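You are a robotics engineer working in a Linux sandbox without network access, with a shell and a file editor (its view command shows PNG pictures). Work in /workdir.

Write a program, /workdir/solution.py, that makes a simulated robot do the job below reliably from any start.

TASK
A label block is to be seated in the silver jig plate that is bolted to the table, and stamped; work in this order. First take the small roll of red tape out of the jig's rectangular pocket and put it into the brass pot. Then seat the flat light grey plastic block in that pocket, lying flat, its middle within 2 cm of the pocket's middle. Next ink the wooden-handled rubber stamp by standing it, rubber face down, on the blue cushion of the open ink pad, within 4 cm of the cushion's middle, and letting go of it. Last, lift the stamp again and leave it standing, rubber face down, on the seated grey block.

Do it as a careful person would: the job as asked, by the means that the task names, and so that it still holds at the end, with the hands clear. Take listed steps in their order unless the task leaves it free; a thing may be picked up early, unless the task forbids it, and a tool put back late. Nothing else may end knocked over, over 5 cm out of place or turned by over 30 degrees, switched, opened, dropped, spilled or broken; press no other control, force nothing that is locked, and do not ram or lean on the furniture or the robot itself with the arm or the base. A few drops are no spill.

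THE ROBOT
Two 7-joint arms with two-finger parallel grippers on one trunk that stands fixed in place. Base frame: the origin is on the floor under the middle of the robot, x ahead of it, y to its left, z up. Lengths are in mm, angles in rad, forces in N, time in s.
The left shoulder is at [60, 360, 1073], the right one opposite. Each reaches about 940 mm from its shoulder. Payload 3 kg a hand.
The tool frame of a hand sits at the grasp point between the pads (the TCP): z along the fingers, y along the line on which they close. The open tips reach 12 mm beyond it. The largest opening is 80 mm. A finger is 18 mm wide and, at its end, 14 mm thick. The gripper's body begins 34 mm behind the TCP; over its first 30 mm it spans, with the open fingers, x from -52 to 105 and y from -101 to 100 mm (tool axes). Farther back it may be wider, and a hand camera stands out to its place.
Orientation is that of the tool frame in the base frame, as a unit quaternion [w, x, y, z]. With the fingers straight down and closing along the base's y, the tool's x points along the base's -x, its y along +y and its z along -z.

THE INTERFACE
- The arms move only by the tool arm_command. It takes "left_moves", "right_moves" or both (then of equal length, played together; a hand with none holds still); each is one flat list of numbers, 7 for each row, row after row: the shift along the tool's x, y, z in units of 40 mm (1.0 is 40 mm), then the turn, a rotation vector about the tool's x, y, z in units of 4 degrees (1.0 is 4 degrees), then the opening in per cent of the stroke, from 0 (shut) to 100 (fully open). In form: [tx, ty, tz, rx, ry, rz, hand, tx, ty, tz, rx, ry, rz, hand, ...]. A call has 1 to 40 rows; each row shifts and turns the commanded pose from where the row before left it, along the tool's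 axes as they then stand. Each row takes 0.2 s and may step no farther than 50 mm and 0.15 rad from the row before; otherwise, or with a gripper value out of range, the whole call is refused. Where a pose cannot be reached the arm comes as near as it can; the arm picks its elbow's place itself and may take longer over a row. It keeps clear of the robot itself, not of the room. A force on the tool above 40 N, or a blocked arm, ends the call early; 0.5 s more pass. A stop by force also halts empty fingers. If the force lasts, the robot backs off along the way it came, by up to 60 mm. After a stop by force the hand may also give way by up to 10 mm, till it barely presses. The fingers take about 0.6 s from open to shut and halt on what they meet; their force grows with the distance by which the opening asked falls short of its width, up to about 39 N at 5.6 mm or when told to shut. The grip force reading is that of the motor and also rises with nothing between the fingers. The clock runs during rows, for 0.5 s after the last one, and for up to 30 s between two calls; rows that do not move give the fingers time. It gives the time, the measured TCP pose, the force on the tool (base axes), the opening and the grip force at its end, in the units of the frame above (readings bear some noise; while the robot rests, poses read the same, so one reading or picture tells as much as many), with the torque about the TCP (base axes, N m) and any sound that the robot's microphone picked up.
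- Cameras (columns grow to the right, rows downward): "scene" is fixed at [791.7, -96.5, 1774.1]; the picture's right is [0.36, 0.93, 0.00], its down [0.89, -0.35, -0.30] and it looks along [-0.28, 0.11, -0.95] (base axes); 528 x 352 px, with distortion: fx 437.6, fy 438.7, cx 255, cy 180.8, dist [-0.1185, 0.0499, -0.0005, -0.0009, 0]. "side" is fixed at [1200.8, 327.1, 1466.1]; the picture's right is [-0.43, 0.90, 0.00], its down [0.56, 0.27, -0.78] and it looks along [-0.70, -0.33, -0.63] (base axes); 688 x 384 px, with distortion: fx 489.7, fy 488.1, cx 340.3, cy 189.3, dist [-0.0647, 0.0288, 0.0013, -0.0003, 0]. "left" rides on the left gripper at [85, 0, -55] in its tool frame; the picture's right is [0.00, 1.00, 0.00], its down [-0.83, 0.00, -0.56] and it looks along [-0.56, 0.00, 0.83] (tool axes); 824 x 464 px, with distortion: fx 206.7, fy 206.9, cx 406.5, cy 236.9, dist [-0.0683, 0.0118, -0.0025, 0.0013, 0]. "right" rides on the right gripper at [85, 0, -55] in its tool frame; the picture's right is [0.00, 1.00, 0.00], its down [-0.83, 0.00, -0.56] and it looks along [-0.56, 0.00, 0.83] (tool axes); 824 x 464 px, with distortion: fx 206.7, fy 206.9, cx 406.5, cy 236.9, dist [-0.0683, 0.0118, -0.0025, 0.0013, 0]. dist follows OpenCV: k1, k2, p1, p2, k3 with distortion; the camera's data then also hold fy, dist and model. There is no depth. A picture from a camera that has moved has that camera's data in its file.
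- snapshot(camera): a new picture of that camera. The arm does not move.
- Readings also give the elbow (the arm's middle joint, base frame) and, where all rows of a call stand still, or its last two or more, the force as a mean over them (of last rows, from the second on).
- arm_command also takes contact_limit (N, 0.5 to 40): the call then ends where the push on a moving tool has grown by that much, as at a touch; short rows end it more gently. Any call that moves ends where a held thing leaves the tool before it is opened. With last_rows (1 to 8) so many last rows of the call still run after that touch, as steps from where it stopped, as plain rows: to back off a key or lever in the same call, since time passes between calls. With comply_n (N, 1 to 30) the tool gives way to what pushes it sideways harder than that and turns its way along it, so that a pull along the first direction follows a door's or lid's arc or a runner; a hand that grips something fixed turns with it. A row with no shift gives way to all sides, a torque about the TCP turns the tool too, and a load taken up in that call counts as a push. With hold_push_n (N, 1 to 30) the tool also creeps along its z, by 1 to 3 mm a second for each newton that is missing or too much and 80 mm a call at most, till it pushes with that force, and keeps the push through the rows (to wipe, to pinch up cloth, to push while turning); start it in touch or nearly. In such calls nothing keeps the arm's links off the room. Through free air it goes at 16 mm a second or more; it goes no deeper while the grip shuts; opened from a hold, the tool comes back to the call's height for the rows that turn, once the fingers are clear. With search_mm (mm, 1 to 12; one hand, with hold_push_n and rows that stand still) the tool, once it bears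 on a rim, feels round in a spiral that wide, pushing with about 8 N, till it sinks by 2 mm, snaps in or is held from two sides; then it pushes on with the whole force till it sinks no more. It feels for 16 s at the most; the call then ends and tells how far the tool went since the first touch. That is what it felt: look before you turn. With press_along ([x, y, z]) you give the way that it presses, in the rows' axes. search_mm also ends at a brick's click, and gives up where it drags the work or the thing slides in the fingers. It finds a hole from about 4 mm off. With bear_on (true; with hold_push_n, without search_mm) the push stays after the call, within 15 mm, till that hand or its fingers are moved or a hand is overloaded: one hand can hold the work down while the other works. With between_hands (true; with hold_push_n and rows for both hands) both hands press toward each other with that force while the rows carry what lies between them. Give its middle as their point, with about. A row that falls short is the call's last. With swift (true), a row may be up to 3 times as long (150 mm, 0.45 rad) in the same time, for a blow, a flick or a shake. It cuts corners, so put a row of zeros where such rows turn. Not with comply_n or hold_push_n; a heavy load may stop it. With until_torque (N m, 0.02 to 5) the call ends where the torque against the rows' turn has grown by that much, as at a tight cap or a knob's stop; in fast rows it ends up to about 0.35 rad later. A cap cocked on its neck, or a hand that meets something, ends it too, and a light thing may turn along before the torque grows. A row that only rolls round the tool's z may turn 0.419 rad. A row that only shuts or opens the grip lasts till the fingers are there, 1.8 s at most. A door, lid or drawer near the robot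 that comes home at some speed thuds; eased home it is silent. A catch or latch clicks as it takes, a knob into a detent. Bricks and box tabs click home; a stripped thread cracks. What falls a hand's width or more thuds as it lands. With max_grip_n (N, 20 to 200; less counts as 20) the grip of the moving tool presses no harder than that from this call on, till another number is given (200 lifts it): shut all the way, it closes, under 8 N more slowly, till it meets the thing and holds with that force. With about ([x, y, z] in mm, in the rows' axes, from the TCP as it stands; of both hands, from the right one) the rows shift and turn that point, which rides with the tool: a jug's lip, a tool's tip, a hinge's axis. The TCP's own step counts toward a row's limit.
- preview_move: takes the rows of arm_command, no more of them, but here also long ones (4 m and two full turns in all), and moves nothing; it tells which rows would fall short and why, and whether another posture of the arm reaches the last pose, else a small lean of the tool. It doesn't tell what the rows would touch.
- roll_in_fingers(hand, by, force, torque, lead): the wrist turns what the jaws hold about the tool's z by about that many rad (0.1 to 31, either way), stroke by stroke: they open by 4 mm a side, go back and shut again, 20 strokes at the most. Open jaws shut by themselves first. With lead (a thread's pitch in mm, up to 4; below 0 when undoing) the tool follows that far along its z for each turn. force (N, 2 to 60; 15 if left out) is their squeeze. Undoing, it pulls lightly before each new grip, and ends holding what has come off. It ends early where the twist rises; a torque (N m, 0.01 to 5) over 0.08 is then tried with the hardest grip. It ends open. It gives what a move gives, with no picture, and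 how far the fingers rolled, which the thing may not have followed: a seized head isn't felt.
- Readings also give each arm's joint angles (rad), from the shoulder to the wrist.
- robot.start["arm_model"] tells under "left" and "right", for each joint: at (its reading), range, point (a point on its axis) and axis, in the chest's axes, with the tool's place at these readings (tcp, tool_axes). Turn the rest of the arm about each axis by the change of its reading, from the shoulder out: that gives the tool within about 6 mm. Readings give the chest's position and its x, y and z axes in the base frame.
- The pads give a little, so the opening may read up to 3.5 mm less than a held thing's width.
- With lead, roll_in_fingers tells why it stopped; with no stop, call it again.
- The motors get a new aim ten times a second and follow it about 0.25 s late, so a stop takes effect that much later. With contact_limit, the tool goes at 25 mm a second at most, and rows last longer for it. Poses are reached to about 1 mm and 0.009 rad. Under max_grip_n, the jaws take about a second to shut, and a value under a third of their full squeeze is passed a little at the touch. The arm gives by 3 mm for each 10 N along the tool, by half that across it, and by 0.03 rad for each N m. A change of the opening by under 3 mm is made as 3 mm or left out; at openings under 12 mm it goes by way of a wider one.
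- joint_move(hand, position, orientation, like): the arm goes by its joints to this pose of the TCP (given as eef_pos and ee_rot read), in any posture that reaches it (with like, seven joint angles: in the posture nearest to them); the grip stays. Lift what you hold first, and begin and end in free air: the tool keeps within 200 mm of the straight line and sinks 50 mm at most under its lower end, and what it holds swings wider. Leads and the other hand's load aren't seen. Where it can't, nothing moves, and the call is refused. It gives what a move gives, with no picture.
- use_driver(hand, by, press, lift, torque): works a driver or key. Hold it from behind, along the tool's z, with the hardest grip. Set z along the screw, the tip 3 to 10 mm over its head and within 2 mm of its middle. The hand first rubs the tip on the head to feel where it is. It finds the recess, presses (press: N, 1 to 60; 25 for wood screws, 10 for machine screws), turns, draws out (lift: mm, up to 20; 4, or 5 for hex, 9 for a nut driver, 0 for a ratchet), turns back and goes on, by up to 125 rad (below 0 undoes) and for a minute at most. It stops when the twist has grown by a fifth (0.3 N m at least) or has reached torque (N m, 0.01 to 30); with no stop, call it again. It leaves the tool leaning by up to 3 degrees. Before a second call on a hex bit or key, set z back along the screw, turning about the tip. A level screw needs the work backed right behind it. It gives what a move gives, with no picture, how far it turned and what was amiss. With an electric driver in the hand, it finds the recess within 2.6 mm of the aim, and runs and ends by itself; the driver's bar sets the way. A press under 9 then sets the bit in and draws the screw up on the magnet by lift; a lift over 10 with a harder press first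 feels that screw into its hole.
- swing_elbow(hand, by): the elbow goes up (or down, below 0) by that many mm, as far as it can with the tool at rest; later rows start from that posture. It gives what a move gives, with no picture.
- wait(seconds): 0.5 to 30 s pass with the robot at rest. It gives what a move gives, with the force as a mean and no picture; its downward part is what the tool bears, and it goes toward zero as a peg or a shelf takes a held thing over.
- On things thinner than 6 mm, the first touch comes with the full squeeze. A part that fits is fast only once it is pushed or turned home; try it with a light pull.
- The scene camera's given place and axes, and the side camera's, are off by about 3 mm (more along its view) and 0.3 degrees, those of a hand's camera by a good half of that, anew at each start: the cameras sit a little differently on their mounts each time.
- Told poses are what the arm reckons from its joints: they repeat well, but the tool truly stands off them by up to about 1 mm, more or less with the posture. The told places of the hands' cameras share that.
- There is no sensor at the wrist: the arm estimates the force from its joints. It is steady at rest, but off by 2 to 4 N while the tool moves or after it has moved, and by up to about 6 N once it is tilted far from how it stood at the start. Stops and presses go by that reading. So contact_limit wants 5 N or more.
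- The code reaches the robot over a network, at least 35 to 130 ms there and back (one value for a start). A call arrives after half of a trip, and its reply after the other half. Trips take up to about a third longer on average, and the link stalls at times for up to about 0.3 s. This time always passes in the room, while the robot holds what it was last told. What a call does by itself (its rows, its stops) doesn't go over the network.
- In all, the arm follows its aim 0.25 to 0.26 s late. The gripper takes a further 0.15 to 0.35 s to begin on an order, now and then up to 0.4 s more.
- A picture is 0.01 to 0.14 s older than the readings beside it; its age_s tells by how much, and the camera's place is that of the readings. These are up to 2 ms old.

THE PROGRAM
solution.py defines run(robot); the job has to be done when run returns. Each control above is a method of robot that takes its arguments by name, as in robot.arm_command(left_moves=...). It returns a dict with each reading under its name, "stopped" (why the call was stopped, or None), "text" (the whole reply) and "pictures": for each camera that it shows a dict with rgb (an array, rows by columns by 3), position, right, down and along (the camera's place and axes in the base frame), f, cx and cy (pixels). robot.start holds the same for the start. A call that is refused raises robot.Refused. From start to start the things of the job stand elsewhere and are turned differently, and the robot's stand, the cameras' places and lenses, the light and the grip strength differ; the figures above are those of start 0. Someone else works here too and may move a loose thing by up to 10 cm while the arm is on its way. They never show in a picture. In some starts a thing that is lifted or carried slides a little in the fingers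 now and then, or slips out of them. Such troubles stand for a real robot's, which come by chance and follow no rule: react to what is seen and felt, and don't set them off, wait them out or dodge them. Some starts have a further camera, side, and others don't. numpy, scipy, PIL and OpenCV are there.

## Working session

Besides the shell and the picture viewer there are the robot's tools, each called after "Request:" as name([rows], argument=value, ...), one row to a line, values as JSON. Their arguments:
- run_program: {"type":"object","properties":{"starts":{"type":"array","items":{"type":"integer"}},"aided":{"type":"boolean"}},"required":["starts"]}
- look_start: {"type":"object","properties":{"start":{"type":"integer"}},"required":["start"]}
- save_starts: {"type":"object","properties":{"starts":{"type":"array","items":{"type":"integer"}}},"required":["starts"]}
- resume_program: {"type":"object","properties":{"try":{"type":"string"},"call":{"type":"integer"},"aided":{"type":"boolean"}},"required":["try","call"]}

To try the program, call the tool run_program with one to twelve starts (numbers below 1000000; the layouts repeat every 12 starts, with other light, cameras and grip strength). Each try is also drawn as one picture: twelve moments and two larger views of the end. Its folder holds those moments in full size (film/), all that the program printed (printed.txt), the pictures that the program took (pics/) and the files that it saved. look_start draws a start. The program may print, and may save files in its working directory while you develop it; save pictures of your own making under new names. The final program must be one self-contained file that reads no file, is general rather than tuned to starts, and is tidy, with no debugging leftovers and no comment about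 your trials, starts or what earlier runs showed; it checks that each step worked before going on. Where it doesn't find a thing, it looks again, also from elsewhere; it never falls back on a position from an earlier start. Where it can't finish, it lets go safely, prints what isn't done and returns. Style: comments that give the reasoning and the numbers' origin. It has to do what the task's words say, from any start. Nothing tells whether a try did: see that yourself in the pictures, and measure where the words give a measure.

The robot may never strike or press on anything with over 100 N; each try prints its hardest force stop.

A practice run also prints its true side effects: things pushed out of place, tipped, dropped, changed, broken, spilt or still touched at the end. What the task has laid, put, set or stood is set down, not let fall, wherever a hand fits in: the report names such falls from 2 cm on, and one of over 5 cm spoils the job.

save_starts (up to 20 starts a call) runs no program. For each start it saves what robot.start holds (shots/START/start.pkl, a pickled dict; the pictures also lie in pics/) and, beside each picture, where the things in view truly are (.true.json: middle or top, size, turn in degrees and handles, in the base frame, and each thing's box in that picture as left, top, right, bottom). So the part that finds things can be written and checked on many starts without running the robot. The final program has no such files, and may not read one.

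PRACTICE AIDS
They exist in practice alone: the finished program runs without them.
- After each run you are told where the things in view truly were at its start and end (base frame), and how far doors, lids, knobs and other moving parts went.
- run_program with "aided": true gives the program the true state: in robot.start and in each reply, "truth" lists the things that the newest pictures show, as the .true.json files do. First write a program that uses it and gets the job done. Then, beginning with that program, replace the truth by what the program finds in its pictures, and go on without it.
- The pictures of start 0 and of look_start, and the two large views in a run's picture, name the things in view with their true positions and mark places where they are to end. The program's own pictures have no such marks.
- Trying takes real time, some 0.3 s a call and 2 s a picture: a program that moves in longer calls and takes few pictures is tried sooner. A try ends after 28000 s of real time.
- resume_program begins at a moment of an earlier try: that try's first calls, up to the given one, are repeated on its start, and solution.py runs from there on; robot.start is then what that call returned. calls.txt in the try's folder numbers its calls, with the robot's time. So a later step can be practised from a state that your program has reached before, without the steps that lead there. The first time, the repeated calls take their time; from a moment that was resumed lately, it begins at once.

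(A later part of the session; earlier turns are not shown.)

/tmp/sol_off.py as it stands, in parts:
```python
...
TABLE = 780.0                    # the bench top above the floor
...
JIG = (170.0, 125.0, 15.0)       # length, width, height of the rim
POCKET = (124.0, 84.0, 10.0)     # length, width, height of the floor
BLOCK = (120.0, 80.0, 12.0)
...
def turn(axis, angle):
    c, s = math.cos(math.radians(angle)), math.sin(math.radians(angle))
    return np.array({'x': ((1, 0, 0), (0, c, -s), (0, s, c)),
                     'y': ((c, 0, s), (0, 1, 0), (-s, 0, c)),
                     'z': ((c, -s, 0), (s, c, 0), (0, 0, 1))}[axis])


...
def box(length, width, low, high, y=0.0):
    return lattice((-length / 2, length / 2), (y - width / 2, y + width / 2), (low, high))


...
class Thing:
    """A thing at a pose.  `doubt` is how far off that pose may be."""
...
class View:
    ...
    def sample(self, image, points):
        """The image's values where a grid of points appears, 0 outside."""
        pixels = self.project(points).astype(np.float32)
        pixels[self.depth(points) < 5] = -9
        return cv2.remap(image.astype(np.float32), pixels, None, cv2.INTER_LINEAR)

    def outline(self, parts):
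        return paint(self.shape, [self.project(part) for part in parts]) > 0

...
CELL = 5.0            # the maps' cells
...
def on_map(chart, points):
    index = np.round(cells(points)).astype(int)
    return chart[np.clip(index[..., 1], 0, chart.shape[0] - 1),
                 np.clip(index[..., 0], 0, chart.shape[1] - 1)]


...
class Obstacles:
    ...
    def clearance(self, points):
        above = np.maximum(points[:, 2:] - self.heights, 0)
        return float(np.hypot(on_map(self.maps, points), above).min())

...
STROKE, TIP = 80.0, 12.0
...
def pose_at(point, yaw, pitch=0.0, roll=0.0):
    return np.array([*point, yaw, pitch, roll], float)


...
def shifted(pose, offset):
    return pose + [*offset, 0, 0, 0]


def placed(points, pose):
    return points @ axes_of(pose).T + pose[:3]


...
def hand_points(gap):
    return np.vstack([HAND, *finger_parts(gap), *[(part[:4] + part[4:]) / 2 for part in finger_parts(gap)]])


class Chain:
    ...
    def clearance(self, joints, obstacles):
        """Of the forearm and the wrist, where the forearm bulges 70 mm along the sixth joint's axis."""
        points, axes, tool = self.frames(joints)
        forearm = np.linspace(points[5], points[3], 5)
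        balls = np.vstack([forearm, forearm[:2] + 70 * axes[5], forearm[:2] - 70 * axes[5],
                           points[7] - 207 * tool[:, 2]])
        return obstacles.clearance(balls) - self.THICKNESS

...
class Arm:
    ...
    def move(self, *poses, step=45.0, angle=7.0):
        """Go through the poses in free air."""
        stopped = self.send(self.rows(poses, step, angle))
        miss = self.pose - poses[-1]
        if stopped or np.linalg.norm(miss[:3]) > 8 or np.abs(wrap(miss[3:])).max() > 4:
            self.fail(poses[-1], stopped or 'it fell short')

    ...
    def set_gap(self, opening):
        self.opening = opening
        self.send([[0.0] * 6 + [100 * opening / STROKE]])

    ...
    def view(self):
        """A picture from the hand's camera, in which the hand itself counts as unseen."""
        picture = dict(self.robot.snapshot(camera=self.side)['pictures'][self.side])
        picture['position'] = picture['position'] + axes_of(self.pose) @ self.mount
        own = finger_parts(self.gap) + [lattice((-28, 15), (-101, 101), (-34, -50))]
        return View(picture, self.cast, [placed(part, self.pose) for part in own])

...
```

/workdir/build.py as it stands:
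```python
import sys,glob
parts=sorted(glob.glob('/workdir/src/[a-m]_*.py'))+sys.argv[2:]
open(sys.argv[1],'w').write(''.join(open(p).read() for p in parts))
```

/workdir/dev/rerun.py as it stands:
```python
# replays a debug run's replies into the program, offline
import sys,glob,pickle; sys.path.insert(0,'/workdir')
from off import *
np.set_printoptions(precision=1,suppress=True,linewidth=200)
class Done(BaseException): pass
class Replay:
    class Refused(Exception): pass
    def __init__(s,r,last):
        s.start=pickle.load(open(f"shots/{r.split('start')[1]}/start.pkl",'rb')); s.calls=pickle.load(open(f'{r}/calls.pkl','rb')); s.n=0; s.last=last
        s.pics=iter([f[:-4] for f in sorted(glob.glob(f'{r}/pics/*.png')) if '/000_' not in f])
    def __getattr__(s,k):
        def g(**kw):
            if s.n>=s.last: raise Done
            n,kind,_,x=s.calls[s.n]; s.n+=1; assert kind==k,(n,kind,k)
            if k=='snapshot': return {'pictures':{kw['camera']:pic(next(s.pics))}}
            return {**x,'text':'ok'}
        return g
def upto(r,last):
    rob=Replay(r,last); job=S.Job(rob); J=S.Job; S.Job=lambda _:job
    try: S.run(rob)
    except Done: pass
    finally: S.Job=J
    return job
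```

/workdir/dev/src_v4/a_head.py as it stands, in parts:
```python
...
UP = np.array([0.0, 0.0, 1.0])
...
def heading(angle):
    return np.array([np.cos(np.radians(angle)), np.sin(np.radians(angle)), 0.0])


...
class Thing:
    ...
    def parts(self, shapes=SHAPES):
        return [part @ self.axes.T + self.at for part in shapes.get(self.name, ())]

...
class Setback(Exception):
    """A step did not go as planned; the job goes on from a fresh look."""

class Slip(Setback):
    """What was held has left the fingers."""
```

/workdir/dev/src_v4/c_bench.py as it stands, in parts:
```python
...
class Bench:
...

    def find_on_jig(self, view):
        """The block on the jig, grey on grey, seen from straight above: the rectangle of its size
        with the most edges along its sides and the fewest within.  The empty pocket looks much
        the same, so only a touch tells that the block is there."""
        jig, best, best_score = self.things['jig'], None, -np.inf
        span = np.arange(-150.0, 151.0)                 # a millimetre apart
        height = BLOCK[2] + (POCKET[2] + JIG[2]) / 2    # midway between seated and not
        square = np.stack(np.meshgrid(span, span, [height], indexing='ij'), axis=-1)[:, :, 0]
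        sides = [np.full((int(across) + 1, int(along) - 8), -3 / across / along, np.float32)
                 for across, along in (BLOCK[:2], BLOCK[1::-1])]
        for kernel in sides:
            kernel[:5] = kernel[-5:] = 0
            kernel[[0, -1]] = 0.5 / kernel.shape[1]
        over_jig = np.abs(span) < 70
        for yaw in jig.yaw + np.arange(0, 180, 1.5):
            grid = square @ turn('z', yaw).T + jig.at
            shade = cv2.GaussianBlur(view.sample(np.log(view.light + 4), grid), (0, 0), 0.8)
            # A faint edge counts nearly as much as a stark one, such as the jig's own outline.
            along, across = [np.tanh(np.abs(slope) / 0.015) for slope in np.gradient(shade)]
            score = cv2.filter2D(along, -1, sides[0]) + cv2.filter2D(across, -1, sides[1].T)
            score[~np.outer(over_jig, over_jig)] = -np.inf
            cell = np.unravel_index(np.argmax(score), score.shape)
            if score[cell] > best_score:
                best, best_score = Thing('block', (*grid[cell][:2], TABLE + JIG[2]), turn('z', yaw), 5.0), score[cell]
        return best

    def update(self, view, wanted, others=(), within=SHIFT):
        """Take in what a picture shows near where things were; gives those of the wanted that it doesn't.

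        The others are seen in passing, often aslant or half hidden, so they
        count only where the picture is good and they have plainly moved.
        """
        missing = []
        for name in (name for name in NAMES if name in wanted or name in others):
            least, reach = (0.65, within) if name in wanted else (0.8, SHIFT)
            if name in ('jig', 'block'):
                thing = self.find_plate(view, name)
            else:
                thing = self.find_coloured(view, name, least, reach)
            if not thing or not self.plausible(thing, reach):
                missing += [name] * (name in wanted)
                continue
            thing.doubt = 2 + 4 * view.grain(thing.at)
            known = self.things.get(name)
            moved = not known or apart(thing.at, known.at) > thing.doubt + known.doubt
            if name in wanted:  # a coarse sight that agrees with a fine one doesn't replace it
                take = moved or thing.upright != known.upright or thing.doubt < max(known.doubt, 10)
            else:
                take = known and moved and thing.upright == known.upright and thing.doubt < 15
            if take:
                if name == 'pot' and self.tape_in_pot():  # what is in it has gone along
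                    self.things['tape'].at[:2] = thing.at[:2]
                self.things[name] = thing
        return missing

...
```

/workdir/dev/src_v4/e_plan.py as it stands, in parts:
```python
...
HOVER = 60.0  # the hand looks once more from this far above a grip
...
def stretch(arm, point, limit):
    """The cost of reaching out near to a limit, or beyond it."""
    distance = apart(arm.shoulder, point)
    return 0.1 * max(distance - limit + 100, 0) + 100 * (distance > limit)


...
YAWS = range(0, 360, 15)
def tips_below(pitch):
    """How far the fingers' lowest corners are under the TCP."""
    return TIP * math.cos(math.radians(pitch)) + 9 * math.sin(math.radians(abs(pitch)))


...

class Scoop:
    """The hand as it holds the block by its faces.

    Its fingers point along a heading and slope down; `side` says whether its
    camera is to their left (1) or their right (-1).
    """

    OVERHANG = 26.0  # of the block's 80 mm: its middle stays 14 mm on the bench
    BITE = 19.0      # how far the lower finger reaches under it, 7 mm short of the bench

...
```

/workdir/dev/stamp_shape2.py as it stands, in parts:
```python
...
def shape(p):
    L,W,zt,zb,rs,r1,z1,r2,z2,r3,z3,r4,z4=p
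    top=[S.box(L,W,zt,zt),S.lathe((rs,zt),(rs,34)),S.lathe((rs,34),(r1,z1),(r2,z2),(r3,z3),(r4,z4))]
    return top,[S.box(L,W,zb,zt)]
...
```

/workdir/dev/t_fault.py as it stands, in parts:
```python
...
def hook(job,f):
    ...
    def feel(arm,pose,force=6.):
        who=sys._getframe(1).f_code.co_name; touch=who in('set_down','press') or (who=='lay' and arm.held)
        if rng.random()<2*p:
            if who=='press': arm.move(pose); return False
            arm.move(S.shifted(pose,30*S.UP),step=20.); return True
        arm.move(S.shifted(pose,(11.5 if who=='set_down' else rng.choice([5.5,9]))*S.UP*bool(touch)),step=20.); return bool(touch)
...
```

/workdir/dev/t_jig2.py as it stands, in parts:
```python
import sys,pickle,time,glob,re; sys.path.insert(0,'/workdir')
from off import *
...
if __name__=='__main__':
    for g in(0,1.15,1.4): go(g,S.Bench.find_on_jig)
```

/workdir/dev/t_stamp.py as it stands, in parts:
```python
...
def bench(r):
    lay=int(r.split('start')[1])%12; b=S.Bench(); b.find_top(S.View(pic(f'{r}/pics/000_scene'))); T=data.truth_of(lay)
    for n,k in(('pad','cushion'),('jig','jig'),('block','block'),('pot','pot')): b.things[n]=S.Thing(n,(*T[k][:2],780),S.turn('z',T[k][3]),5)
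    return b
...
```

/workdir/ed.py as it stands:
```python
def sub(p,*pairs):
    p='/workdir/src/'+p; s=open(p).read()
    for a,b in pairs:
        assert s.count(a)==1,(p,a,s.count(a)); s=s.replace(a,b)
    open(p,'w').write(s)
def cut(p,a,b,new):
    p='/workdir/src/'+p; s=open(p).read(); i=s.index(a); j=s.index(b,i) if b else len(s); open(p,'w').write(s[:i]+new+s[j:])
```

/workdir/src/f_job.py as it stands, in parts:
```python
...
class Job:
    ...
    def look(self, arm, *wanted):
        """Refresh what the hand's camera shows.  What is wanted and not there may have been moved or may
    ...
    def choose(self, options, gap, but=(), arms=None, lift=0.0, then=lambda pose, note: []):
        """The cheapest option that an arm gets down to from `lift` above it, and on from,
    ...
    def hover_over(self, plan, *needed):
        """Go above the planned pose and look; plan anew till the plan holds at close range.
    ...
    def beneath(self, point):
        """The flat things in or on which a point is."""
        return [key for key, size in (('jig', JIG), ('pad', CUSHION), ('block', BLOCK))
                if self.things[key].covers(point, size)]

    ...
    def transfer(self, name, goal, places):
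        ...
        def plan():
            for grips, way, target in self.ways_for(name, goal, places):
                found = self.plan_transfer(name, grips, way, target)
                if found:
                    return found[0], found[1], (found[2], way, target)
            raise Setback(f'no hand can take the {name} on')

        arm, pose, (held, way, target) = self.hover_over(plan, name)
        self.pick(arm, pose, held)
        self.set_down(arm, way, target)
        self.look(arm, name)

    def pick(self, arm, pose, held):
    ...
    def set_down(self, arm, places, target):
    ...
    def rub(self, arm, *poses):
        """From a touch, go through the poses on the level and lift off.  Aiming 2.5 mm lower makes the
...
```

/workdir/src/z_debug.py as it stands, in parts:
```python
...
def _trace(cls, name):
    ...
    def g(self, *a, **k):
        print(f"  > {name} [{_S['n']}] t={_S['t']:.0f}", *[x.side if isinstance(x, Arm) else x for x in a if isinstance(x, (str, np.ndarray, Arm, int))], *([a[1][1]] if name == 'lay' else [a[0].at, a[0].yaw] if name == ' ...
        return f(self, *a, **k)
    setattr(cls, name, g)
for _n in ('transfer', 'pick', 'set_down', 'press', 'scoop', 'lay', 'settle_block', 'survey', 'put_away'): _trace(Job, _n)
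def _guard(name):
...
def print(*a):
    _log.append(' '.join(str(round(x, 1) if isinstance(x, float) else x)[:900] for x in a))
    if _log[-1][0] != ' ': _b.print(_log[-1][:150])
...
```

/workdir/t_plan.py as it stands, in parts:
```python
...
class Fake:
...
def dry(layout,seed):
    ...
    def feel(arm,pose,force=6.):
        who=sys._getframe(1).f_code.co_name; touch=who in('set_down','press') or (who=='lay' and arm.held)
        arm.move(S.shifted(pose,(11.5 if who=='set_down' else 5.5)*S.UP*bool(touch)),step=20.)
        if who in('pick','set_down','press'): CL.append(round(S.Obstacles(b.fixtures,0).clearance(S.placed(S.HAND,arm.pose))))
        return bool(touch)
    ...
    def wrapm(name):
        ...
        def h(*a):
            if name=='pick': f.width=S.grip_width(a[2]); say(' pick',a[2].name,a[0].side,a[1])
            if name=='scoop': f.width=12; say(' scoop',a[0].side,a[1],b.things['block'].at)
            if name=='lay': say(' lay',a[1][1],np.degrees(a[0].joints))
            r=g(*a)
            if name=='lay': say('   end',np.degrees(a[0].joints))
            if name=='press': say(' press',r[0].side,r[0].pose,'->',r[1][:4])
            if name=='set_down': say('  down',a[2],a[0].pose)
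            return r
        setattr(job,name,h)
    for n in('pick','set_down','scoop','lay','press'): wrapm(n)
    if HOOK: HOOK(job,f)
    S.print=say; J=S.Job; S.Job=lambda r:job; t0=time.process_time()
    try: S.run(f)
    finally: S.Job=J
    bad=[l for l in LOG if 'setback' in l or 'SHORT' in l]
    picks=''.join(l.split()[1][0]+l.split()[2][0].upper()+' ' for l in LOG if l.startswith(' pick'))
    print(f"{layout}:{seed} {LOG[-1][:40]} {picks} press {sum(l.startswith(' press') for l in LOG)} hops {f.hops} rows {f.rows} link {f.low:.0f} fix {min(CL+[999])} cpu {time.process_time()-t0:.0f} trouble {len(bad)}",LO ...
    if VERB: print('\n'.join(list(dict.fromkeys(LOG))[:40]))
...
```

```bash
cd /workdir; cat > /tmp/e.py <<'E'
import sys; sys.path.insert(0,'/workdir')
from ed import sub, cut
cut('c_bench.py',"    def find_on_jig(self, view):","    def update(self",'''    def find_on_jig(self, view):
        """The block on the jig, grey on grey, seen from straight above: the rectangle of its size
        with the most edges along its sides and the fewest within.  The empty pocket looks much
        the same, so only a touch tells that the block is there."""
        jig, best, best_score = self.things['jig'], None, -np.inf
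        span = np.arange(-150.0, 151.0)                 # a millimetre apart
        height = BLOCK[2] + (POCKET[2] + JIG[2]) / 2    # midway between seated and not
        square = np.stack(np.meshgrid(span, span, [height], indexing='ij'), axis=-1)[:, :, 0]
        sides = [np.full((int(across) + 1, int(along) - 8), -3 / across / along, np.float32)
                 for across, along in (BLOCK[:2], BLOCK[1::-1])]
        for kernel in sides:
            kernel[:5] = kernel[-5:] = 0
            kernel[[0, -1]] = 0.5 / kernel.shape[1]
        over_jig, log = np.abs(span) < 70, np.log(view.light + 4)
        # The jig's own outline is no sign of the block, though the jig is as wide as that is long.
        inner, outer = [view.outline([box(JIG[0] + more, JIG[1] + more, JIG[2], JIG[2]) @ jig.axes.T + jig.at])
                        for more in (-12, 12)]
        for yaw in jig.yaw + np.arange(0, 180, 1.5):
            grid = square @ turn('z', yaw).T + jig.at
            shade, counts = cv2.GaussianBlur(view.sample(log, grid), (0, 0), 0.8), view.sample(inner | ~outer, grid)
            # A faint edge counts nearly as much as a stark one.
            along, across = [np.tanh(np.abs(slope) / 0.015) * counts for slope in np.gradient(shade)]
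            score = cv2.filter2D(along, -1, sides[0]) + cv2.filter2D(across, -1, sides[1].T)
            score[~np.outer(over_jig, over_jig)] = -np.inf
            cell = np.unravel_index(np.argmax(score), score.shape)
            if score[cell] > best_score:
                best, best_score = Thing('block', (*grid[cell][:2], TABLE + JIG[2]), turn('z', yaw), 5.0), score[cell]
        return best

''')
E
python3 /tmp/e.py; sed -i 's/if S.apart(p\[.position.\],jat)<30:/if S.apart(p["position"],jat)<30 and S.apart(t["centre"],jat)<100:/; s/for g in(0,1.15,1.4)/for g in(0,1.05,1.15)/' dev/t_jig2.py; time python3 dev/t_jig2.py
```

```text
43
gain | 0 | 6 | 020_start9 true[  3.8 -15.1] -0 err 55 -90 | 015_start5 true[-3.7 21.3] -0 err 49 -88 | 040_start2003 true[ 0. 16.] 0 err 16 0 | 040_start3008 true[0. 2.] 0 err 40 0 | 040_start3008 true[ 1. -0.] 1 err 30 -1 | 040_start3008 true[-2.  2.] 0 err 30 -90
gain | 1.05 | 27 | 020_start9 true[  3.8 -15.1] -0 err 53 -90 | 020_start9 true[ 0.8 -1.1] -0 err 53 -90 | 020_start9 true[ 1.8 -1.1] -0 err 52 -90 | 020_start9 true[-1.2 -5.1] -0 err 28 -90 | 020_start9 true[15.8 -2.1] 1 err 67 89 | 020_start9 true[ 3.8 -1.1] -0 err 43 0
gain | 1.15 | 28 | 020_start9 true[  3.8 -15.1] -0 err 53 -90 | 020_start9 true[ 0.8 -1.1] -0 err 41 0 | 020_start9 true[ 1.8 -1.1] -0 err 55 -90 | 020_start9 true[-1.2 -5.1] -0 err 28 -90 | 020_start9 true[15.8 -2.1] 1 err 63 89 | 020_start9 true[ 3.8 -1.1] -0 err 43 0
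real	3m51.171s
user	3m50.792s
sys	0m0.397s
```

```bash
cd /workdir; python3 - <<'E'
import sys; sys.path.insert(0,'/workdir')
from ed import sub, cut
s=open('dev/src_v4/c_bench.py').read(); i=s.index("    def find_on_jig(self, view):"); j=s.index("    def update(self")
cut('c_bench.py',"    def find_on_jig(self, view):","    def update(self",s[i:j])
E
diff dev/src_v4/c_bench.py src/c_bench.py; sed -i "s/who in('set_down','press')/who in('set_down','probe')/; s/who in('pick','set_down','press')/who in('pick','set_down','probe')/" t_plan.py; sed -i "s/who in('set_down','press')/who in('set_down','probe')/; s/who=='press'/who=='probe'/" dev/t_fault.py; sed -i "s/'set_down', 'press', 'scoop'/'set_down', 'probe', 'scoop'/; s/if name == 'press' else/if name == 'probe' else/" src/z_debug.py; export OMP_NUM_THREADS=1 OPENBLAS_NUM_THREADS=1; (python3 t_plan.py 0 1 2 3 4 5 > /tmp/pa.txt 2>&1 & sleep 3; python3 t_plan.py 6 7 8 9 10 11 > /tmp/pb.txt 2>&1; wait); cat /tmp/pa.txt /tmp/pb.txt | cut -c1-120; grep -B8 -A3 "refused" runs/040_start3058/log.txt | cut -c1-160
```

```text
0:0 All done. tL tL sL sL  press 1 hops 3 rows 528 link 36 fix 38 cpu 13 trouble 0 
1:0 All done. tR tL sL sL  press 1 hops 2 rows 552 link 32 fix 29 cpu 14 trouble 0 
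2:0 All done. tR tR sL sL  press 1 hops 5 rows 490 link 64 fix 29 cpu 11 trouble 0 
3:0 All done. tL tR sR sR  press 1 hops 2 rows 579 link 44 fix 38 cpu 13 trouble 0 
4:0 All done. tR tL sL sL  press 1 hops 4 rows 575 link 19 fix 35 cpu 11 trouble 0 
5:0 All done. tR tR sR sR  press 1 hops 0 rows 430 link 34 fix 22 cpu 11 trouble 0 
6:0 All done. tL tL sL sL  press 1 hops 3 rows 525 link 37 fix 38 cpu 11 trouble 0 
7:0 All done. tR tL sR sR  press 1 hops 3 rows 518 link 38 fix 42 cpu 11 trouble 0 
8:0 All done. tR tR sL sL  press 1 hops 3 rows 465 link 54 fix 32 cpu 10 trouble 0 
9:0 All done. tR tL sL sL  press 1 hops 2 rows 578 link 32 fix 55 cpu 12 trouble 0 
10:0 All done. tR tR sL sL  press 1 hops 4 rows 493 link 30 fix 25 cpu 15 trouble 0 
11:0 All done. tR tL sR sR  press 1 hops 2 rows 518 link 40 fix 40 cpu 12 trouble 0 
  > set_down [143] t=254 left
      true stamp [ 661. -252.  867.] yaw -92 tilt 0  [146]
    hold stamp  err [-1.7  0.1 -1.1] tilt 0 true 0
    see[146]
    touch [148] short by [ 0.6 -0.3 11.3]
      true stamp [ 661. -253.  841.] yaw -91 tilt 0  [151]
    see[151] | stamp e[-0.   1.3] 2.1d ±6
  > survey [153] t=270
A setback: the left arm refused: it found no way there; nothing moved.
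  > survey [156] t=275
      hop left off 0
    see[161]
```

```bash
cd /workdir; python3 build.py solution.py src/z_debug.py; python3 -c "
import importlib.util as u; s=u.spec_from_file_location('s','solution.py'); m=u.module_from_spec(s); s.loader.exec_module(m); print('ok')"; cp -r src dev/src_v5
```

```text
ok
```

Request:
run_program(starts=[3008,3052,3005,3010,3075,3026,3042,3067], aided=true)

```text
start 3008: the program ran to its end; ended at 399 s after 229 calls; force stops 0; side effects: stamp tipped; stamp was dropped, not set down; picture: runs/041_start3008/film.png
truly, at the start (base frame, mm): insulating tape middle [648.0, -246.0, 799.0], turned 135.0 degrees; brass oil pot middle [670.0, 100.0, 820.0], turned -90.0 degrees; plastic test coupon middle [597.0, -47.0, 786.0], turned -90.0 degrees; pocket of the coupon jig top [660.0, -250.0, 790.0], turned -90.0 degrees; rubber stamp middle [854.0, 10.0, 819.0], turned 4.0 degrees; ink pad top [696.0, 220.0, 794.0], turned 30.0 degrees; ink pad middle [678.0, 251.0, 788.0], turned 30.0 degrees; spindle tool middle [899.0, 323.0, 849.0], turned 43.0 degrees; green start button middle [590.0, -635.0, 873.0], slid to -0.0 (shut 0.0, open 5.0)
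truly, at the end (base frame, mm): insulating tape middle [668.0, 97.0, 815.0], turned 28.0 degrees; brass oil pot middle [670.0, 98.0, 820.0], turned -91.0 degrees; plastic test coupon middle [662.0, -251.0, 796.0], turned -90.0 degrees; pocket of the coupon jig top [660.0, -250.0, 790.0], turned -90.0 degrees; rubber stamp middle [796.0, 142.0, 796.0], turned 49.0 degrees; ink pad top [696.0, 220.0, 794.0], turned 30.0 degrees; green start button middle [590.0, -635.0, 873.0], slid to -0.0 (shut 0.0, open 5.0); red stop button middle [590.0, -700.0, 873.0], slid to -0.0 (shut 0.0, open 5.0); vacuum valve lever middle [595.0, -828.0, 889.0], turned to 0.0 degrees (shut 0.0, open 90.0)
truly, parts that move: green start button slides from 0 (shut) to 5 (open) mm: -0 at the start, -0 to -0 on the way, -0 at the end; red stop button slides from 0 (shut) to 5 (open) mm: -0 at the start, -0 to -0 on the way, -0 at the end; vacuum valve lever turns from 0 (shut) to 90 (open) degrees: 0 at the start, 0 to 0 on the way, 0 at the end; speed dial turns from 0 (shut) to 270 (open) degrees: 90 at the start, 90 to 90 on the way, 90 at the end; spindle shaft turns from 0 (shut) to 360 (open) degrees: 0 at the start, 0 to 0 on the way, 0 at the end
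A setback: the block slipped out of the fingers.
A setback: the fingers did not meet the block.
A setback: the stamp slipped out of the fingers.
A setback: no hand can take the stamp on.
A setback: no hand can take the stamp on.
A setback: no hand can take the stamp on.
A setback: no hand can take the stamp on.
A setback: no hand can take the stamp on.
A setback: no hand can take the stamp on.
A setback: no hand can take the stamp on.
A setback: no hand can take the stamp on.
A setback: no hand can take the stamp on.
A setback: no hand can take the stamp on.
Not done: standing the stamp on the block.
END t 379.4 calls 229 cpu 77

start 3052: the program ran to its end; ended at 259 s after 144 calls; force stops 0; side effects: none; picture: runs/041_start3052/film.png
truly, at the start (base frame, mm): insulating tape middle [702.0, -226.0, 799.0], turned 136.0 degrees; brass oil pot middle [745.0, 197.0, 820.0], turned 11.0 degrees; plastic test coupon middle [668.0, 33.0, 786.0], turned -90.0 degrees; pocket of the coupon jig top [710.0, -200.0, 790.0], turned -90.0 degrees; rubber stamp middle [887.0, -9.0, 819.0], turned 52.0 degrees; ink pad top [712.0, 307.0, 794.0], turned 9.0 degrees; ink pad middle [706.0, 343.0, 788.0], turned 9.0 degrees; green start button middle [640.0, -585.0, 873.0], slid to -0.0 (shut 0.0, open 5.0)
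truly, at the end (base frame, mm): insulating tape middle [743.0, 198.0, 814.0], turned -15.0 degrees; brass oil pot middle [745.0, 197.0, 820.0], turned 11.0 degrees; plastic test coupon middle [712.0, -201.0, 796.0], turned -90.0 degrees; pocket of the coupon jig top [710.0, -200.0, 790.0], turned -90.0 degrees; rubber stamp middle [710.0, -201.0, 841.0], turned 92.0 degrees; ink pad top [712.0, 307.0, 794.0], turned 9.0 degrees; red stop button middle [640.0, -650.0, 873.0], slid to -0.0 (shut 0.0, open 5.0); green start button middle [640.0, -585.0, 873.0], slid to -0.0 (shut 0.0, open 5.0); vacuum valve lever middle [645.0, -778.0, 889.0], turned to 0.0 degrees (shut 0.0, open 90.0)
truly, parts that move: green start button slides from 0 (shut) to 5 (open) mm: -0 at the start, -0 to -0 on the way, -0 at the end; red stop button slides from 0 (shut) to 5 (open) mm: -0 at the start, -0 to -0 on the way, -0 at the end; vacuum valve lever turns from 0 (shut) to 90 (open) degrees: 0 at the start, 0 to 0 on the way, 0 at the end; speed dial turns from 0 (shut) to 270 (open) degrees: 90 at the start, 90 to 90 on the way, 90 at the end; spindle shaft turns from 0 (shut) to 360 (open) degrees: 0 at the start, 0 to 0 on the way, 0 at the end
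All done.
END t 258.7 calls 144 cpu 32

start 3005: the program ran to its end; ended at 216 s after 134 calls; force stops 0; side effects: none; picture: runs/041_start3005/film.png
truly, at the start (base frame, mm): insulating tape middle [256.0, -609.0, 799.0], turned 52.0 degrees; brass oil pot middle [531.0, -472.0, 820.0], turned -46.0 degrees; plastic test coupon middle [353.0, -408.0, 786.0], turned -135.0 degrees; pocket of the coupon jig top [255.0, -608.0, 790.0], turned -135.0 degrees; rubber stamp middle [612.0, -522.0, 819.0], turned -61.0 degrees; ink pad top [560.0, -189.0, 794.0], turned -159.0 degrees; green start button middle [-67.0, -831.0, 873.0], slid to -0.0 (shut 0.0, open 5.0); speed dial middle [0.0, -948.0, 874.0], turned to 90.0 degrees (shut 0.0, open 270.0); red stop button middle [-113.0, -877.0, 873.0], slid to -0.0 (shut 0.0, open 5.0); vacuum pump switch middle [-99.0, -1047.0, 877.0], turned to 0.0 degrees (shut 0.0, open 90.0); spindle plug middle [68.0, -823.0, 700.0], turned 135.0 degrees; vacuum valve lever middle [-200.0, -971.0, 889.0], turned to 0.0 degrees (shut 0.0, open 90.0); ink pad middle [573.0, -223.0, 788.0], turned -159.0 degrees
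truly, at the end (base frame, mm): insulating tape middle [531.0, -469.0, 815.0], turned -75.0 degrees; brass oil pot middle [531.0, -472.0, 820.0], turned -46.0 degrees; plastic test coupon middle [253.0, -607.0, 796.0], turned 45.0 degrees; pocket of the coupon jig top [255.0, -608.0, 790.0], turned -135.0 degrees; rubber stamp middle [258.0, -609.0, 841.0], turned 41.0 degrees; ink pad top [560.0, -189.0, 794.0], turned -159.0 degrees; green start button middle [-67.0, -831.0, 873.0], slid to -0.0 (shut 0.0, open 5.0); speed dial middle [0.0, -948.0, 874.0], turned to 90.0 degrees (shut 0.0, open 270.0); red stop button middle [-113.0, -877.0, 873.0], slid to -0.0 (shut 0.0, open 5.0); vacuum pump switch middle [-99.0, -1047.0, 877.0], turned to 0.0 degrees (shut 0.0, open 90.0); vacuum valve lever middle [-200.0, -971.0, 889.0], turned to 0.0 degrees (shut 0.0, open 90.0)
truly, parts that move: green start button slides from 0 (shut) to 5 (open) mm: -0 at the start, -0 to -0 on the way, -0 at the end; speed dial turns from 0 (shut) to 270 (open) degrees: 90 at the start, 90 to 90 on the way, 90 at the end; red stop button slides from 0 (shut) to 5 (open) mm: -0 at the start, -0 to -0 on the way, -0 at the end; vacuum pump switch turns from 0 (shut) to 90 (open) degrees: 0 at the start, 0 to 0 on the way, 0 at the end; vacuum valve lever turns from 0 (shut) to 90 (open) degrees: 0 at the start, 0 to 0 on the way, 0 at the end; spindle shaft turns from 0 (shut) to 360 (open) degrees: 0 at the start, 0 to 0 on the way, 0 at the end
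All done.
END t 216.2 calls 134 cpu 32

start 3010: the program ran to its end; ended at 322 s after 175 calls; force stops 0; side effects: none; picture: runs/041_start3010/film.png
truly, at the start (base frame, mm): insulating tape middle [660.0, -231.0, 799.0], turned -90.0 degrees; brass oil pot middle [634.0, 80.0, 820.0], turned -131.0 degrees; plastic test coupon middle [612.0, -76.0, 786.0], turned -90.0 degrees; pocket of the coupon jig top [660.0, -250.0, 790.0], turned -90.0 degrees; rubber stamp middle [871.0, 18.0, 819.0], turned -155.0 degrees; ink pad top [661.0, 350.0, 794.0], turned -159.0 degrees; ink pad middle [674.0, 316.0, 788.0], turned -159.0 degrees; green start button middle [590.0, -635.0, 873.0], slid to -0.0 (shut 0.0, open 5.0); spindle tool middle [899.0, 323.0, 849.0], turned 43.0 degrees; speed dial middle [720.0, -670.0, 874.0], turned to 90.0 degrees (shut 0.0, open 270.0); spindle plug middle [680.0, -534.0, 700.0], turned 180.0 degrees
truly, at the end (base frame, mm): insulating tape middle [634.0, 79.0, 814.0], turned -120.0 degrees; brass oil pot middle [634.0, 80.0, 820.0], turned -131.0 degrees; plastic test coupon middle [662.0, -250.0, 796.0], turned -90.0 degrees; pocket of the coupon jig top [660.0, -250.0, 790.0], turned -90.0 degrees; rubber stamp middle [663.0, -250.0, 841.0], turned -91.0 degrees; ink pad top [661.0, 350.0, 794.0], turned -159.0 degrees; green start button middle [590.0, -635.0, 873.0], slid to -0.0 (shut 0.0, open 5.0); red stop button middle [590.0, -700.0, 873.0], slid to -0.0 (shut 0.0, open 5.0); vacuum valve lever middle [595.0, -828.0, 889.0], turned to 0.0 degrees (shut 0.0, open 90.0)
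truly, parts that move: green start button slides from 0 (shut) to 5 (open) mm: -0 at the start, -0 to -0 on the way, -0 at the end; speed dial turns from 0 (shut) to 270 (open) degrees: 90 at the start, 90 to 90 on the way, 90 at the end; red stop button slides from 0 (shut) to 5 (open) mm: -0 at the start, -0 to -0 on the way, -0 at the end; vacuum valve lever turns from 0 (shut) to 90 (open) degrees: 0 at the start, 0 to 0 on the way, 0 at the end; spindle shaft turns from 0 (shut) to 360 (open) degrees: 0 at the start, 0 to 0 on the way, 0 at the end
A setback: the tape slipped out of the fingers.
All done.
END t 322.2 calls 175 cpu 46

start 3075: the program ran to its end; ended at 234 s after 138 calls; force stops 0; side effects: none; picture: runs/041_start3075/film.png
truly, at the start (base frame, mm): insulating tape middle [609.0, -232.0, 799.0], turned -128.0 degrees; brass oil pot middle [665.0, 80.0, 820.0], turned -81.0 degrees; plastic test coupon middle [575.0, -56.0, 786.0], turned -90.0 degrees; pocket of the coupon jig top [610.0, -250.0, 790.0], turned -90.0 degrees; rubber stamp middle [773.0, 39.0, 819.0], turned -109.0 degrees; ink pad top [517.0, 211.0, 794.0], turned -87.0 degrees; ink pad middle [553.0, 213.0, 788.0], turned -87.0 degrees; spindle tool middle [849.0, 323.0, 849.0], turned 43.0 degrees; green start button middle [540.0, -635.0, 873.0], slid to -0.0 (shut 0.0, open 5.0)
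truly, at the end (base frame, mm): insulating tape middle [667.0, 81.0, 815.0], turned -150.0 degrees; brass oil pot middle [665.0, 80.0, 820.0], turned -81.0 degrees; plastic test coupon middle [612.0, -249.0, 796.0], turned -90.0 degrees; pocket of the coupon jig top [610.0, -250.0, 790.0], turned -90.0 degrees; rubber stamp middle [610.0, -250.0, 841.0], turned -92.0 degrees; ink pad top [517.0, 211.0, 794.0], turned -87.0 degrees; green start button middle [540.0, -635.0, 873.0], slid to -0.0 (shut 0.0, open 5.0); red stop button middle [540.0, -700.0, 873.0], slid to -0.0 (shut 0.0, open 5.0); vacuum valve lever middle [545.0, -828.0, 889.0], turned to 0.0 degrees (shut 0.0, open 90.0); speed dial middle [670.0, -670.0, 874.0], turned to 90.0 degrees (shut 0.0, open 270.0)
truly, parts that move: green start button slides from 0 (shut) to 5 (open) mm: -0 at the start, -0 to -0 on the way, -0 at the end; red stop button slides from 0 (shut) to 5 (open) mm: -0 at the start, -0 to -0 on the way, -0 at the end; vacuum valve lever turns from 0 (shut) to 90 (open) degrees: 0 at the start, 0 to 0 on the way, 0 at the end; speed dial turns from 0 (shut) to 270 (open) degrees: 90 at the start, 90 to 90 on the way, 90 at the end
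All done.
END t 233.5 calls 138 cpu 32

start 3026: the program ran to its end; ended at 247 s after 145 calls; force stops 0; side effects: none; picture: runs/041_start3026/film.png
truly, at the start (base frame, mm): insulating tape middle [667.0, -285.0, 799.0], turned 95.0 degrees; brass oil pot middle [808.0, -105.0, 820.0], turned -163.0 degrees; plastic test coupon middle [619.0, 90.0, 786.0], turned -90.0 degrees; pocket of the coupon jig top [660.0, -300.0, 790.0], turned -90.0 degrees; rubber stamp middle [754.0, 98.0, 819.0], turned -100.0 degrees; ink pad top [686.0, 263.0, 794.0], turned 67.0 degrees; ink pad middle [653.0, 277.0, 788.0], turned 67.0 degrees; spindle tool middle [899.0, 273.0, 849.0], turned 43.0 degrees
truly, at the end (base frame, mm): insulating tape middle [804.0, -107.0, 814.0], turned 180.0 degrees; brass oil pot middle [807.0, -106.0, 820.0], turned -163.0 degrees; plastic test coupon middle [662.0, -300.0, 796.0], turned -90.0 degrees; pocket of the coupon jig top [660.0, -300.0, 790.0], turned -90.0 degrees; rubber stamp middle [661.0, -301.0, 841.0], turned -102.0 degrees; ink pad top [686.0, 263.0, 794.0], turned 67.0 degrees; green start button middle [590.0, -685.0, 873.0], slid to -0.0 (shut 0.0, open 5.0); red stop button middle [590.0, -750.0, 873.0], slid to -0.0 (shut 0.0, open 5.0); vacuum valve lever middle [595.0, -878.0, 889.0], turned to 0.0 degrees (shut 0.0, open 90.0)
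truly, parts that move: green start button slides from 0 (shut) to 5 (open) mm: -0 at the start, -0 to -0 on the way, -0 at the end; red stop button slides from 0 (shut) to 5 (open) mm: -0 at the start, -0 to -0 on the way, -0 at the end; vacuum valve lever turns from 0 (shut) to 90 (open) degrees: 0 at the start, 0 to 0 on the way, 0 at the end; speed dial turns from 0 (shut) to 270 (open) degrees: 90 at the start, 90 to 90 on the way, 90 at the end; spindle shaft turns from 0 (shut) to 360 (open) degrees: 0 at the start, 0 to 0 on the way, 0 at the end
All done.
END t 246.5 calls 145 cpu 32

start 3042: the program ran to its end; ended at 256 s after 154 calls; force stops 0; side effects: none; picture: runs/041_start3042/film.png
truly, at the start (base frame, mm): insulating tape middle [611.0, -208.0, 799.0], turned 176.0 degrees; brass oil pot middle [626.0, 147.0, 820.0], turned -98.0 degrees; plastic test coupon middle [567.0, -52.0, 786.0], turned -90.0 degrees; pocket of the coupon jig top [610.0, -200.0, 790.0], turned -90.0 degrees; rubber stamp middle [829.0, 102.0, 819.0], turned 112.0 degrees; ink pad top [671.0, 446.0, 794.0], turned 30.0 degrees; spindle tool middle [849.0, 373.0, 849.0], turned 43.0 degrees; ink pad middle [653.0, 477.0, 788.0], turned 30.0 degrees; green start button middle [540.0, -585.0, 873.0], slid to -0.0 (shut 0.0, open 5.0)
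truly, at the end (base frame, mm): insulating tape middle [624.0, 148.0, 815.0], turned 150.0 degrees; brass oil pot middle [626.0, 147.0, 820.0], turned -98.0 degrees; plastic test coupon middle [611.0, -199.0, 796.0], turned -91.0 degrees; pocket of the coupon jig top [610.0, -200.0, 790.0], turned -90.0 degrees; rubber stamp middle [611.0, -199.0, 841.0], turned 94.0 degrees; ink pad top [672.0, 446.0, 794.0], turned 30.0 degrees; red stop button middle [540.0, -650.0, 873.0], slid to -0.0 (shut 0.0, open 5.0); green start button middle [540.0, -585.0, 873.0], slid to -0.0 (shut 0.0, open 5.0); vacuum valve lever middle [545.0, -778.0, 889.0], turned to 0.0 degrees (shut 0.0, open 90.0); speed dial middle [670.0, -620.0, 874.0], turned to 90.0 degrees (shut 0.0, open 270.0); vacuum pump switch middle [670.0, -760.0, 877.0], turned to 0.0 degrees (shut 0.0, open 90.0)
truly, parts that move: green start button slides from 0 (shut) to 5 (open) mm: -0 at the start, -0 to -0 on the way, -0 at the end; red stop button slides from 0 (shut) to 5 (open) mm: -0 at the start, -0 to -0 on the way, -0 at the end; vacuum valve lever turns from 0 (shut) to 90 (open) degrees: 0 at the start, 0 to 0 on the way, 0 at the end; speed dial turns from 0 (shut) to 270 (open) degrees: 90 at the start, 90 to 90 on the way, 90 at the end; vacuum pump switch turns from 0 (shut) to 90 (open) degrees: 0 at the start, 0 to 0 on the way, 0 at the end; spindle shaft turns from 0 (shut) to 360 (open) degrees: 0 at the start, 0 to 0 on the way, 0 at the end
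All done.
END t 255.5 calls 154 cpu 34

start 3067: the program ran to its end; ended at 264 s after 151 calls; force stops 0; side effects: none; picture: runs/041_start3067/film.png
truly, at the start (base frame, mm): insulating tape middle [708.0, -319.0, 799.0], turned 152.0 degrees; brass oil pot middle [778.0, 60.0, 820.0], turned 51.0 degrees; plastic test coupon middle [639.0, -114.0, 786.0], turned -90.0 degrees; pocket of the coupon jig top [710.0, -300.0, 790.0], turned -90.0 degrees; rubber stamp middle [737.0, -61.0, 819.0], turned -109.0 degrees; ink pad top [709.0, 192.0, 794.0], turned -20.0 degrees; ink pad middle [721.0, 226.0, 788.0], turned -20.0 degrees; spindle tool middle [949.0, 273.0, 849.0], turned 43.0 degrees
truly, at the end (base frame, mm): insulating tape middle [774.0, 60.0, 814.0], turned -120.0 degrees; brass oil pot middle [777.0, 60.0, 820.0], turned 50.0 degrees; plastic test coupon middle [712.0, -299.0, 796.0], turned -90.0 degrees; pocket of the coupon jig top [710.0, -300.0, 790.0], turned -90.0 degrees; rubber stamp middle [707.0, -304.0, 841.0], turned 81.0 degrees; ink pad top [709.0, 192.0, 794.0], turned -20.0 degrees; green start button middle [640.0, -685.0, 873.0], slid to -0.0 (shut 0.0, open 5.0); red stop button middle [640.0, -750.0, 873.0], slid to -0.0 (shut 0.0, open 5.0)
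truly, parts that move: green start button slides from 0 (shut) to 5 (open) mm: -0 at the start, -0 to -0 on the way, -0 at the end; red stop button slides from 0 (shut) to 5 (open) mm: -0 at the start, -0 to -0 on the way, -0 at the end; speed dial turns from 0 (shut) to 270 (open) degrees: 90 at the start, 90 to 90 on the way, 90 at the end; spindle shaft turns from 0 (shut) to 360 (open) degrees: 0 at the start, 0 to 0 on the way, 0 at the end
All done.
END t 264.3 calls 151 cpu 35
```

```bash
cd /workdir; grep -n -B14 -A10 "stamp slipped" runs/041_start3008/log.txt | cut -c1-170; ls runs/041_start3008/film | tail -3; python3 - <<'E'
import glob,cv2,numpy as np
f=sorted(glob.glob('runs/041_start3008/pics/*_scene.png'))[-1]
cv2.imwrite('/tmp/a.png',cv2.resize(cv2.imread(f),None,fx=2,fy=2,interpolation=cv2.INTER_CUBIC))
E
```

```text
86-      true stamp [705. 233. 858.] yaw 30 tilt 4  [180]
87-    hold stamp moved [-1.1 -0.   6.8] -3.7d err [-0.   1.1 -3.6] tilt 4 true 4
88-    see[180] | pad e[-3.  -3.1] 0.3d ±5
89-    touch [182] short by [ 0.1  0.1 10.7]
90-      true stamp [701. 228. 833.] yaw 30 tilt 0  [185]
91-    see[185] | stamp e[ 1.4 -0.4] 26.8d ±5
92-  > transfer [185] t=310 stamp block
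93-      hop right off 0
94-    see[192] | stamp e[-0.3  1.1] -3.2d ±5
95-      hop left off 0
96-    see[197] | stamp e[0.3 0.4] -2.1d ±5
97-  > pick [198] t=338 left [701.3 228.4 854.  -45.   45.    0. ]
98-  > set_down [202] t=346 left
99-      STOP 204 stopped in row 7 (left hand): the held thing left the tool; the commanded pose is now the measured one
100:A setback: the stamp slipped out of the fingers.
101-  > survey [206] t=352
102-      hop left off 0
103-      true tape [668.  97. 815.] yaw 28 tilt 90  [211]
104-      true pot [670.  98. 820.] yaw -91 tilt 0  [211]
105-      true stamp [796. 142. 796.] yaw 49 tilt 89  [211]
106-    see[211] | stamp e[-6.3  0.1] -81.0d ±13
107-  > transfer [211] t=358 stamp block
108-      hop left off 3
109-    see[216] | stamp e[-1.5 -2.3] 1.1d ±6 LYING
110-A setback: no hand can take the stamp on.
09_386s.png
10_394s.png
11_399s.png
```

View /tmp/a.png

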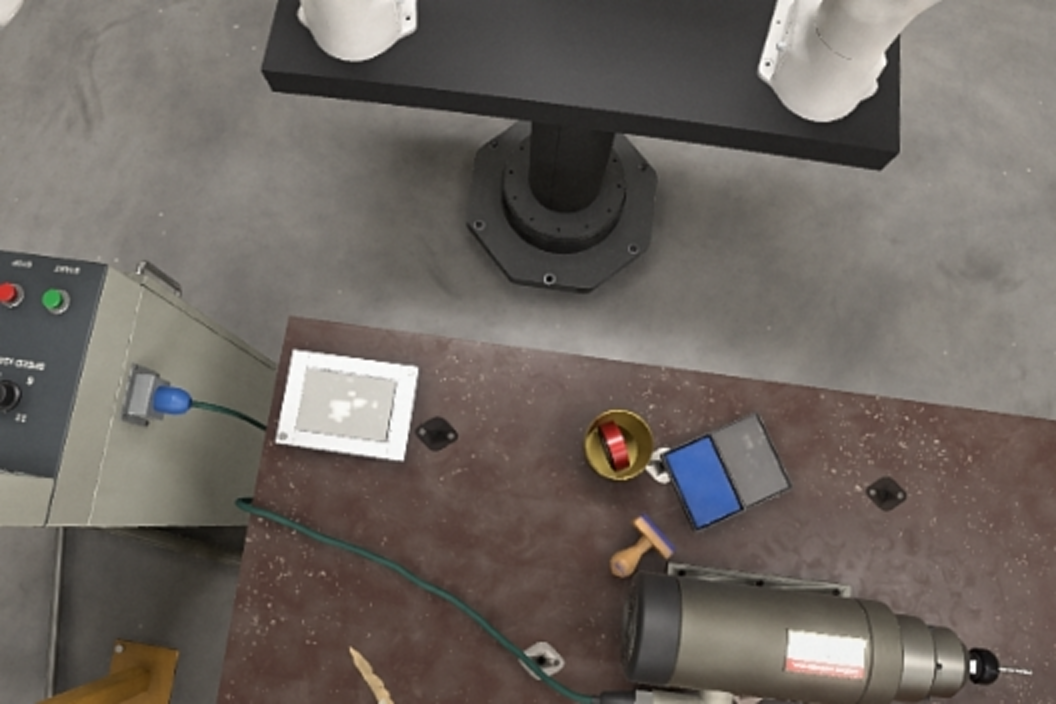

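```bash
cd /workdir; cat > /tmp/e.py <<'E'
import sys; sys.path.insert(0,'/workdir')
from ed import sub, cut
sub('a_head.py',('''class Slip(Setback):
    """What was held has left the fingers."""
''','''class Slip(Setback):
    """What was held has left the fingers."""


class NoGrip(Setback):
    """Every grip on a thing is blocked or out of reach."""
'''))
sub('e_plan.py',('''class Scoop:
''','''def presses_on_top(thing, shift):
    """The shut fingertips on the tape, or on the fallen stamp's base, from any side."""
    part = thing.parts()[0]
    for yaw, pitch in itertools.product(YAWS, (0, 15, -15, 30, -30, 45, -45, -55)):
        yield 0.3 * abs(pitch), pose_at((*part.mean(axis=0)[:2], part[:, 2].max() + tips_below(pitch)), yaw, pitch), shift


class Scoop:
'''))
sub('f_job.py',("""            raise Setback(f'no hand can take the {name} on')

        arm, pose, (held, way, target) = self.hover_over(plan, name)
        self.pick(arm, pose, held)
        self.set_down(arm, way, target)
        self.look(arm, name)
""","""            raise NoGrip(f'no hand can take the {name} on')

        try:
            arm, pose, (held, way, target) = self.hover_over(plan, name)
        except NoGrip:
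            if name == 'stamp' and self.things[name].upright:  # that would only tip it over
                raise
            arm = self.draw_out(name)
        else:
            self.pick(arm, pose, held)
            self.set_down(arm, way, target)
        self.look(arm, name)

    def plan_draw(self, name):
        \"\"\"A press on a thing, and the best free shift of 60 mm: away from what is tall, and toward an arm.\"\"\"
        thing = self.things[name]
        but = [name, *self.beneath(thing.at)]
        obstacles, points = self.bench.obstacles(but), np.vstack(thing.parts())
        middle, shares = points.mean(axis=0), np.linspace(0, 1, 5)

        def free(body, shift, margin):  # no tighter on the way than at its start
            rooms = [obstacles.clearance(body + share * shift) for share in shares]
            return min(rooms) >= min(rooms[0], margin) - CELL and rooms[-1] > 0

        shifts = [(min(stretch(arm, middle + shift, 850) for arm in self.arms)
                   - 0.2 * obstacles.clearance((middle + shift + 40 * UP)[None]), shift)
                  for shift in (60 * heading(angle) for angle in YAWS)
                  if free(points, shift, 10) and on_map(self.bench.inside, middle + shift) > 60]
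        for _, shift in sorted(shifts, key=cost_of):
            options = [option for option in presses_on_top(thing, shift)
                       if free(placed(hand_points(0), option[1]), shift, 20)]
            with contextlib.suppress(Setback):
                return self.choose(options, 0, but, lift=HOVER, then=lambda pose, shift: [shifted(pose, shift)])
        raise Setback(f'no hand gets to the {name}')

    def draw_out(self, name):
        \"\"\"A grip needs room for the gripper's width, a press does not; gives the arm that has done it.\"\"\"
        arm, pose, shift = self.hover_over(lambda: self.plan_draw(name), name)
        arm.set_gap(0.0)
        arm.feel(shifted(pose, -6 * UP))
        self.rub(arm, shifted(pose, shift))
        self.things[name] = Thing(name, self.things[name].at + shift, self.things[name].axes, doubt=30.0)
        arm.move(shifted(arm.pose, 40 * UP))
        arm.set_gap(STROKE)
        return arm
"""))
sub('z_debug.py',("'survey', 'put_away')","'survey', 'put_away', 'draw_out')"))
E
python3 /tmp/e.py; sed -i "s/for n in('pick','set_down','scoop','lay','press'): wrapm(n)/for n in('pick','set_down','scoop','lay','press','draw_out'): wrapm(n)/; s/            if name=='press': say/            if name=='draw_out': say(' pick','draw',r.side,r.pose,b.things[a[0]].at)\n            if name=='press': say/" t_plan.py
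cat > /tmp/t1.py <<'E'
import sys,time; sys.path.insert(0,'/workdir/dev')
from rerun import *
S.print=lambda *a:None
j=upto('runs/041_start3008',216)
th=j.things['stamp']; print(th.at,th.axes)
t=time.time(); arm,poses,shift=j.plan_draw('stamp'); print(arm.side,poses,shift,time.time()-t)
E
python3 /tmp/t1.py
```

```text
[764.6 164.7 796.5] [[ 0.6  0.   0.8]
 [ 0.8 -0.  -0.6]
 [ 0.   1.  -0. ]]Traceback (most recent call last):
  File "/tmp/t1.py", line 6, in <module>
    t=time.time(); arm,poses,shift=j.plan_draw('stamp'); print(arm.side,poses,shift,time.time()-t)
                                   ~~~~~~~~~~~^^^^^^^^^
  File "/tmp/sol_off.py", line 1643, in plan_draw
    raise Setback(f'no hand gets to the {name}')
sol_off.Setback: no hand gets to the stamp
```

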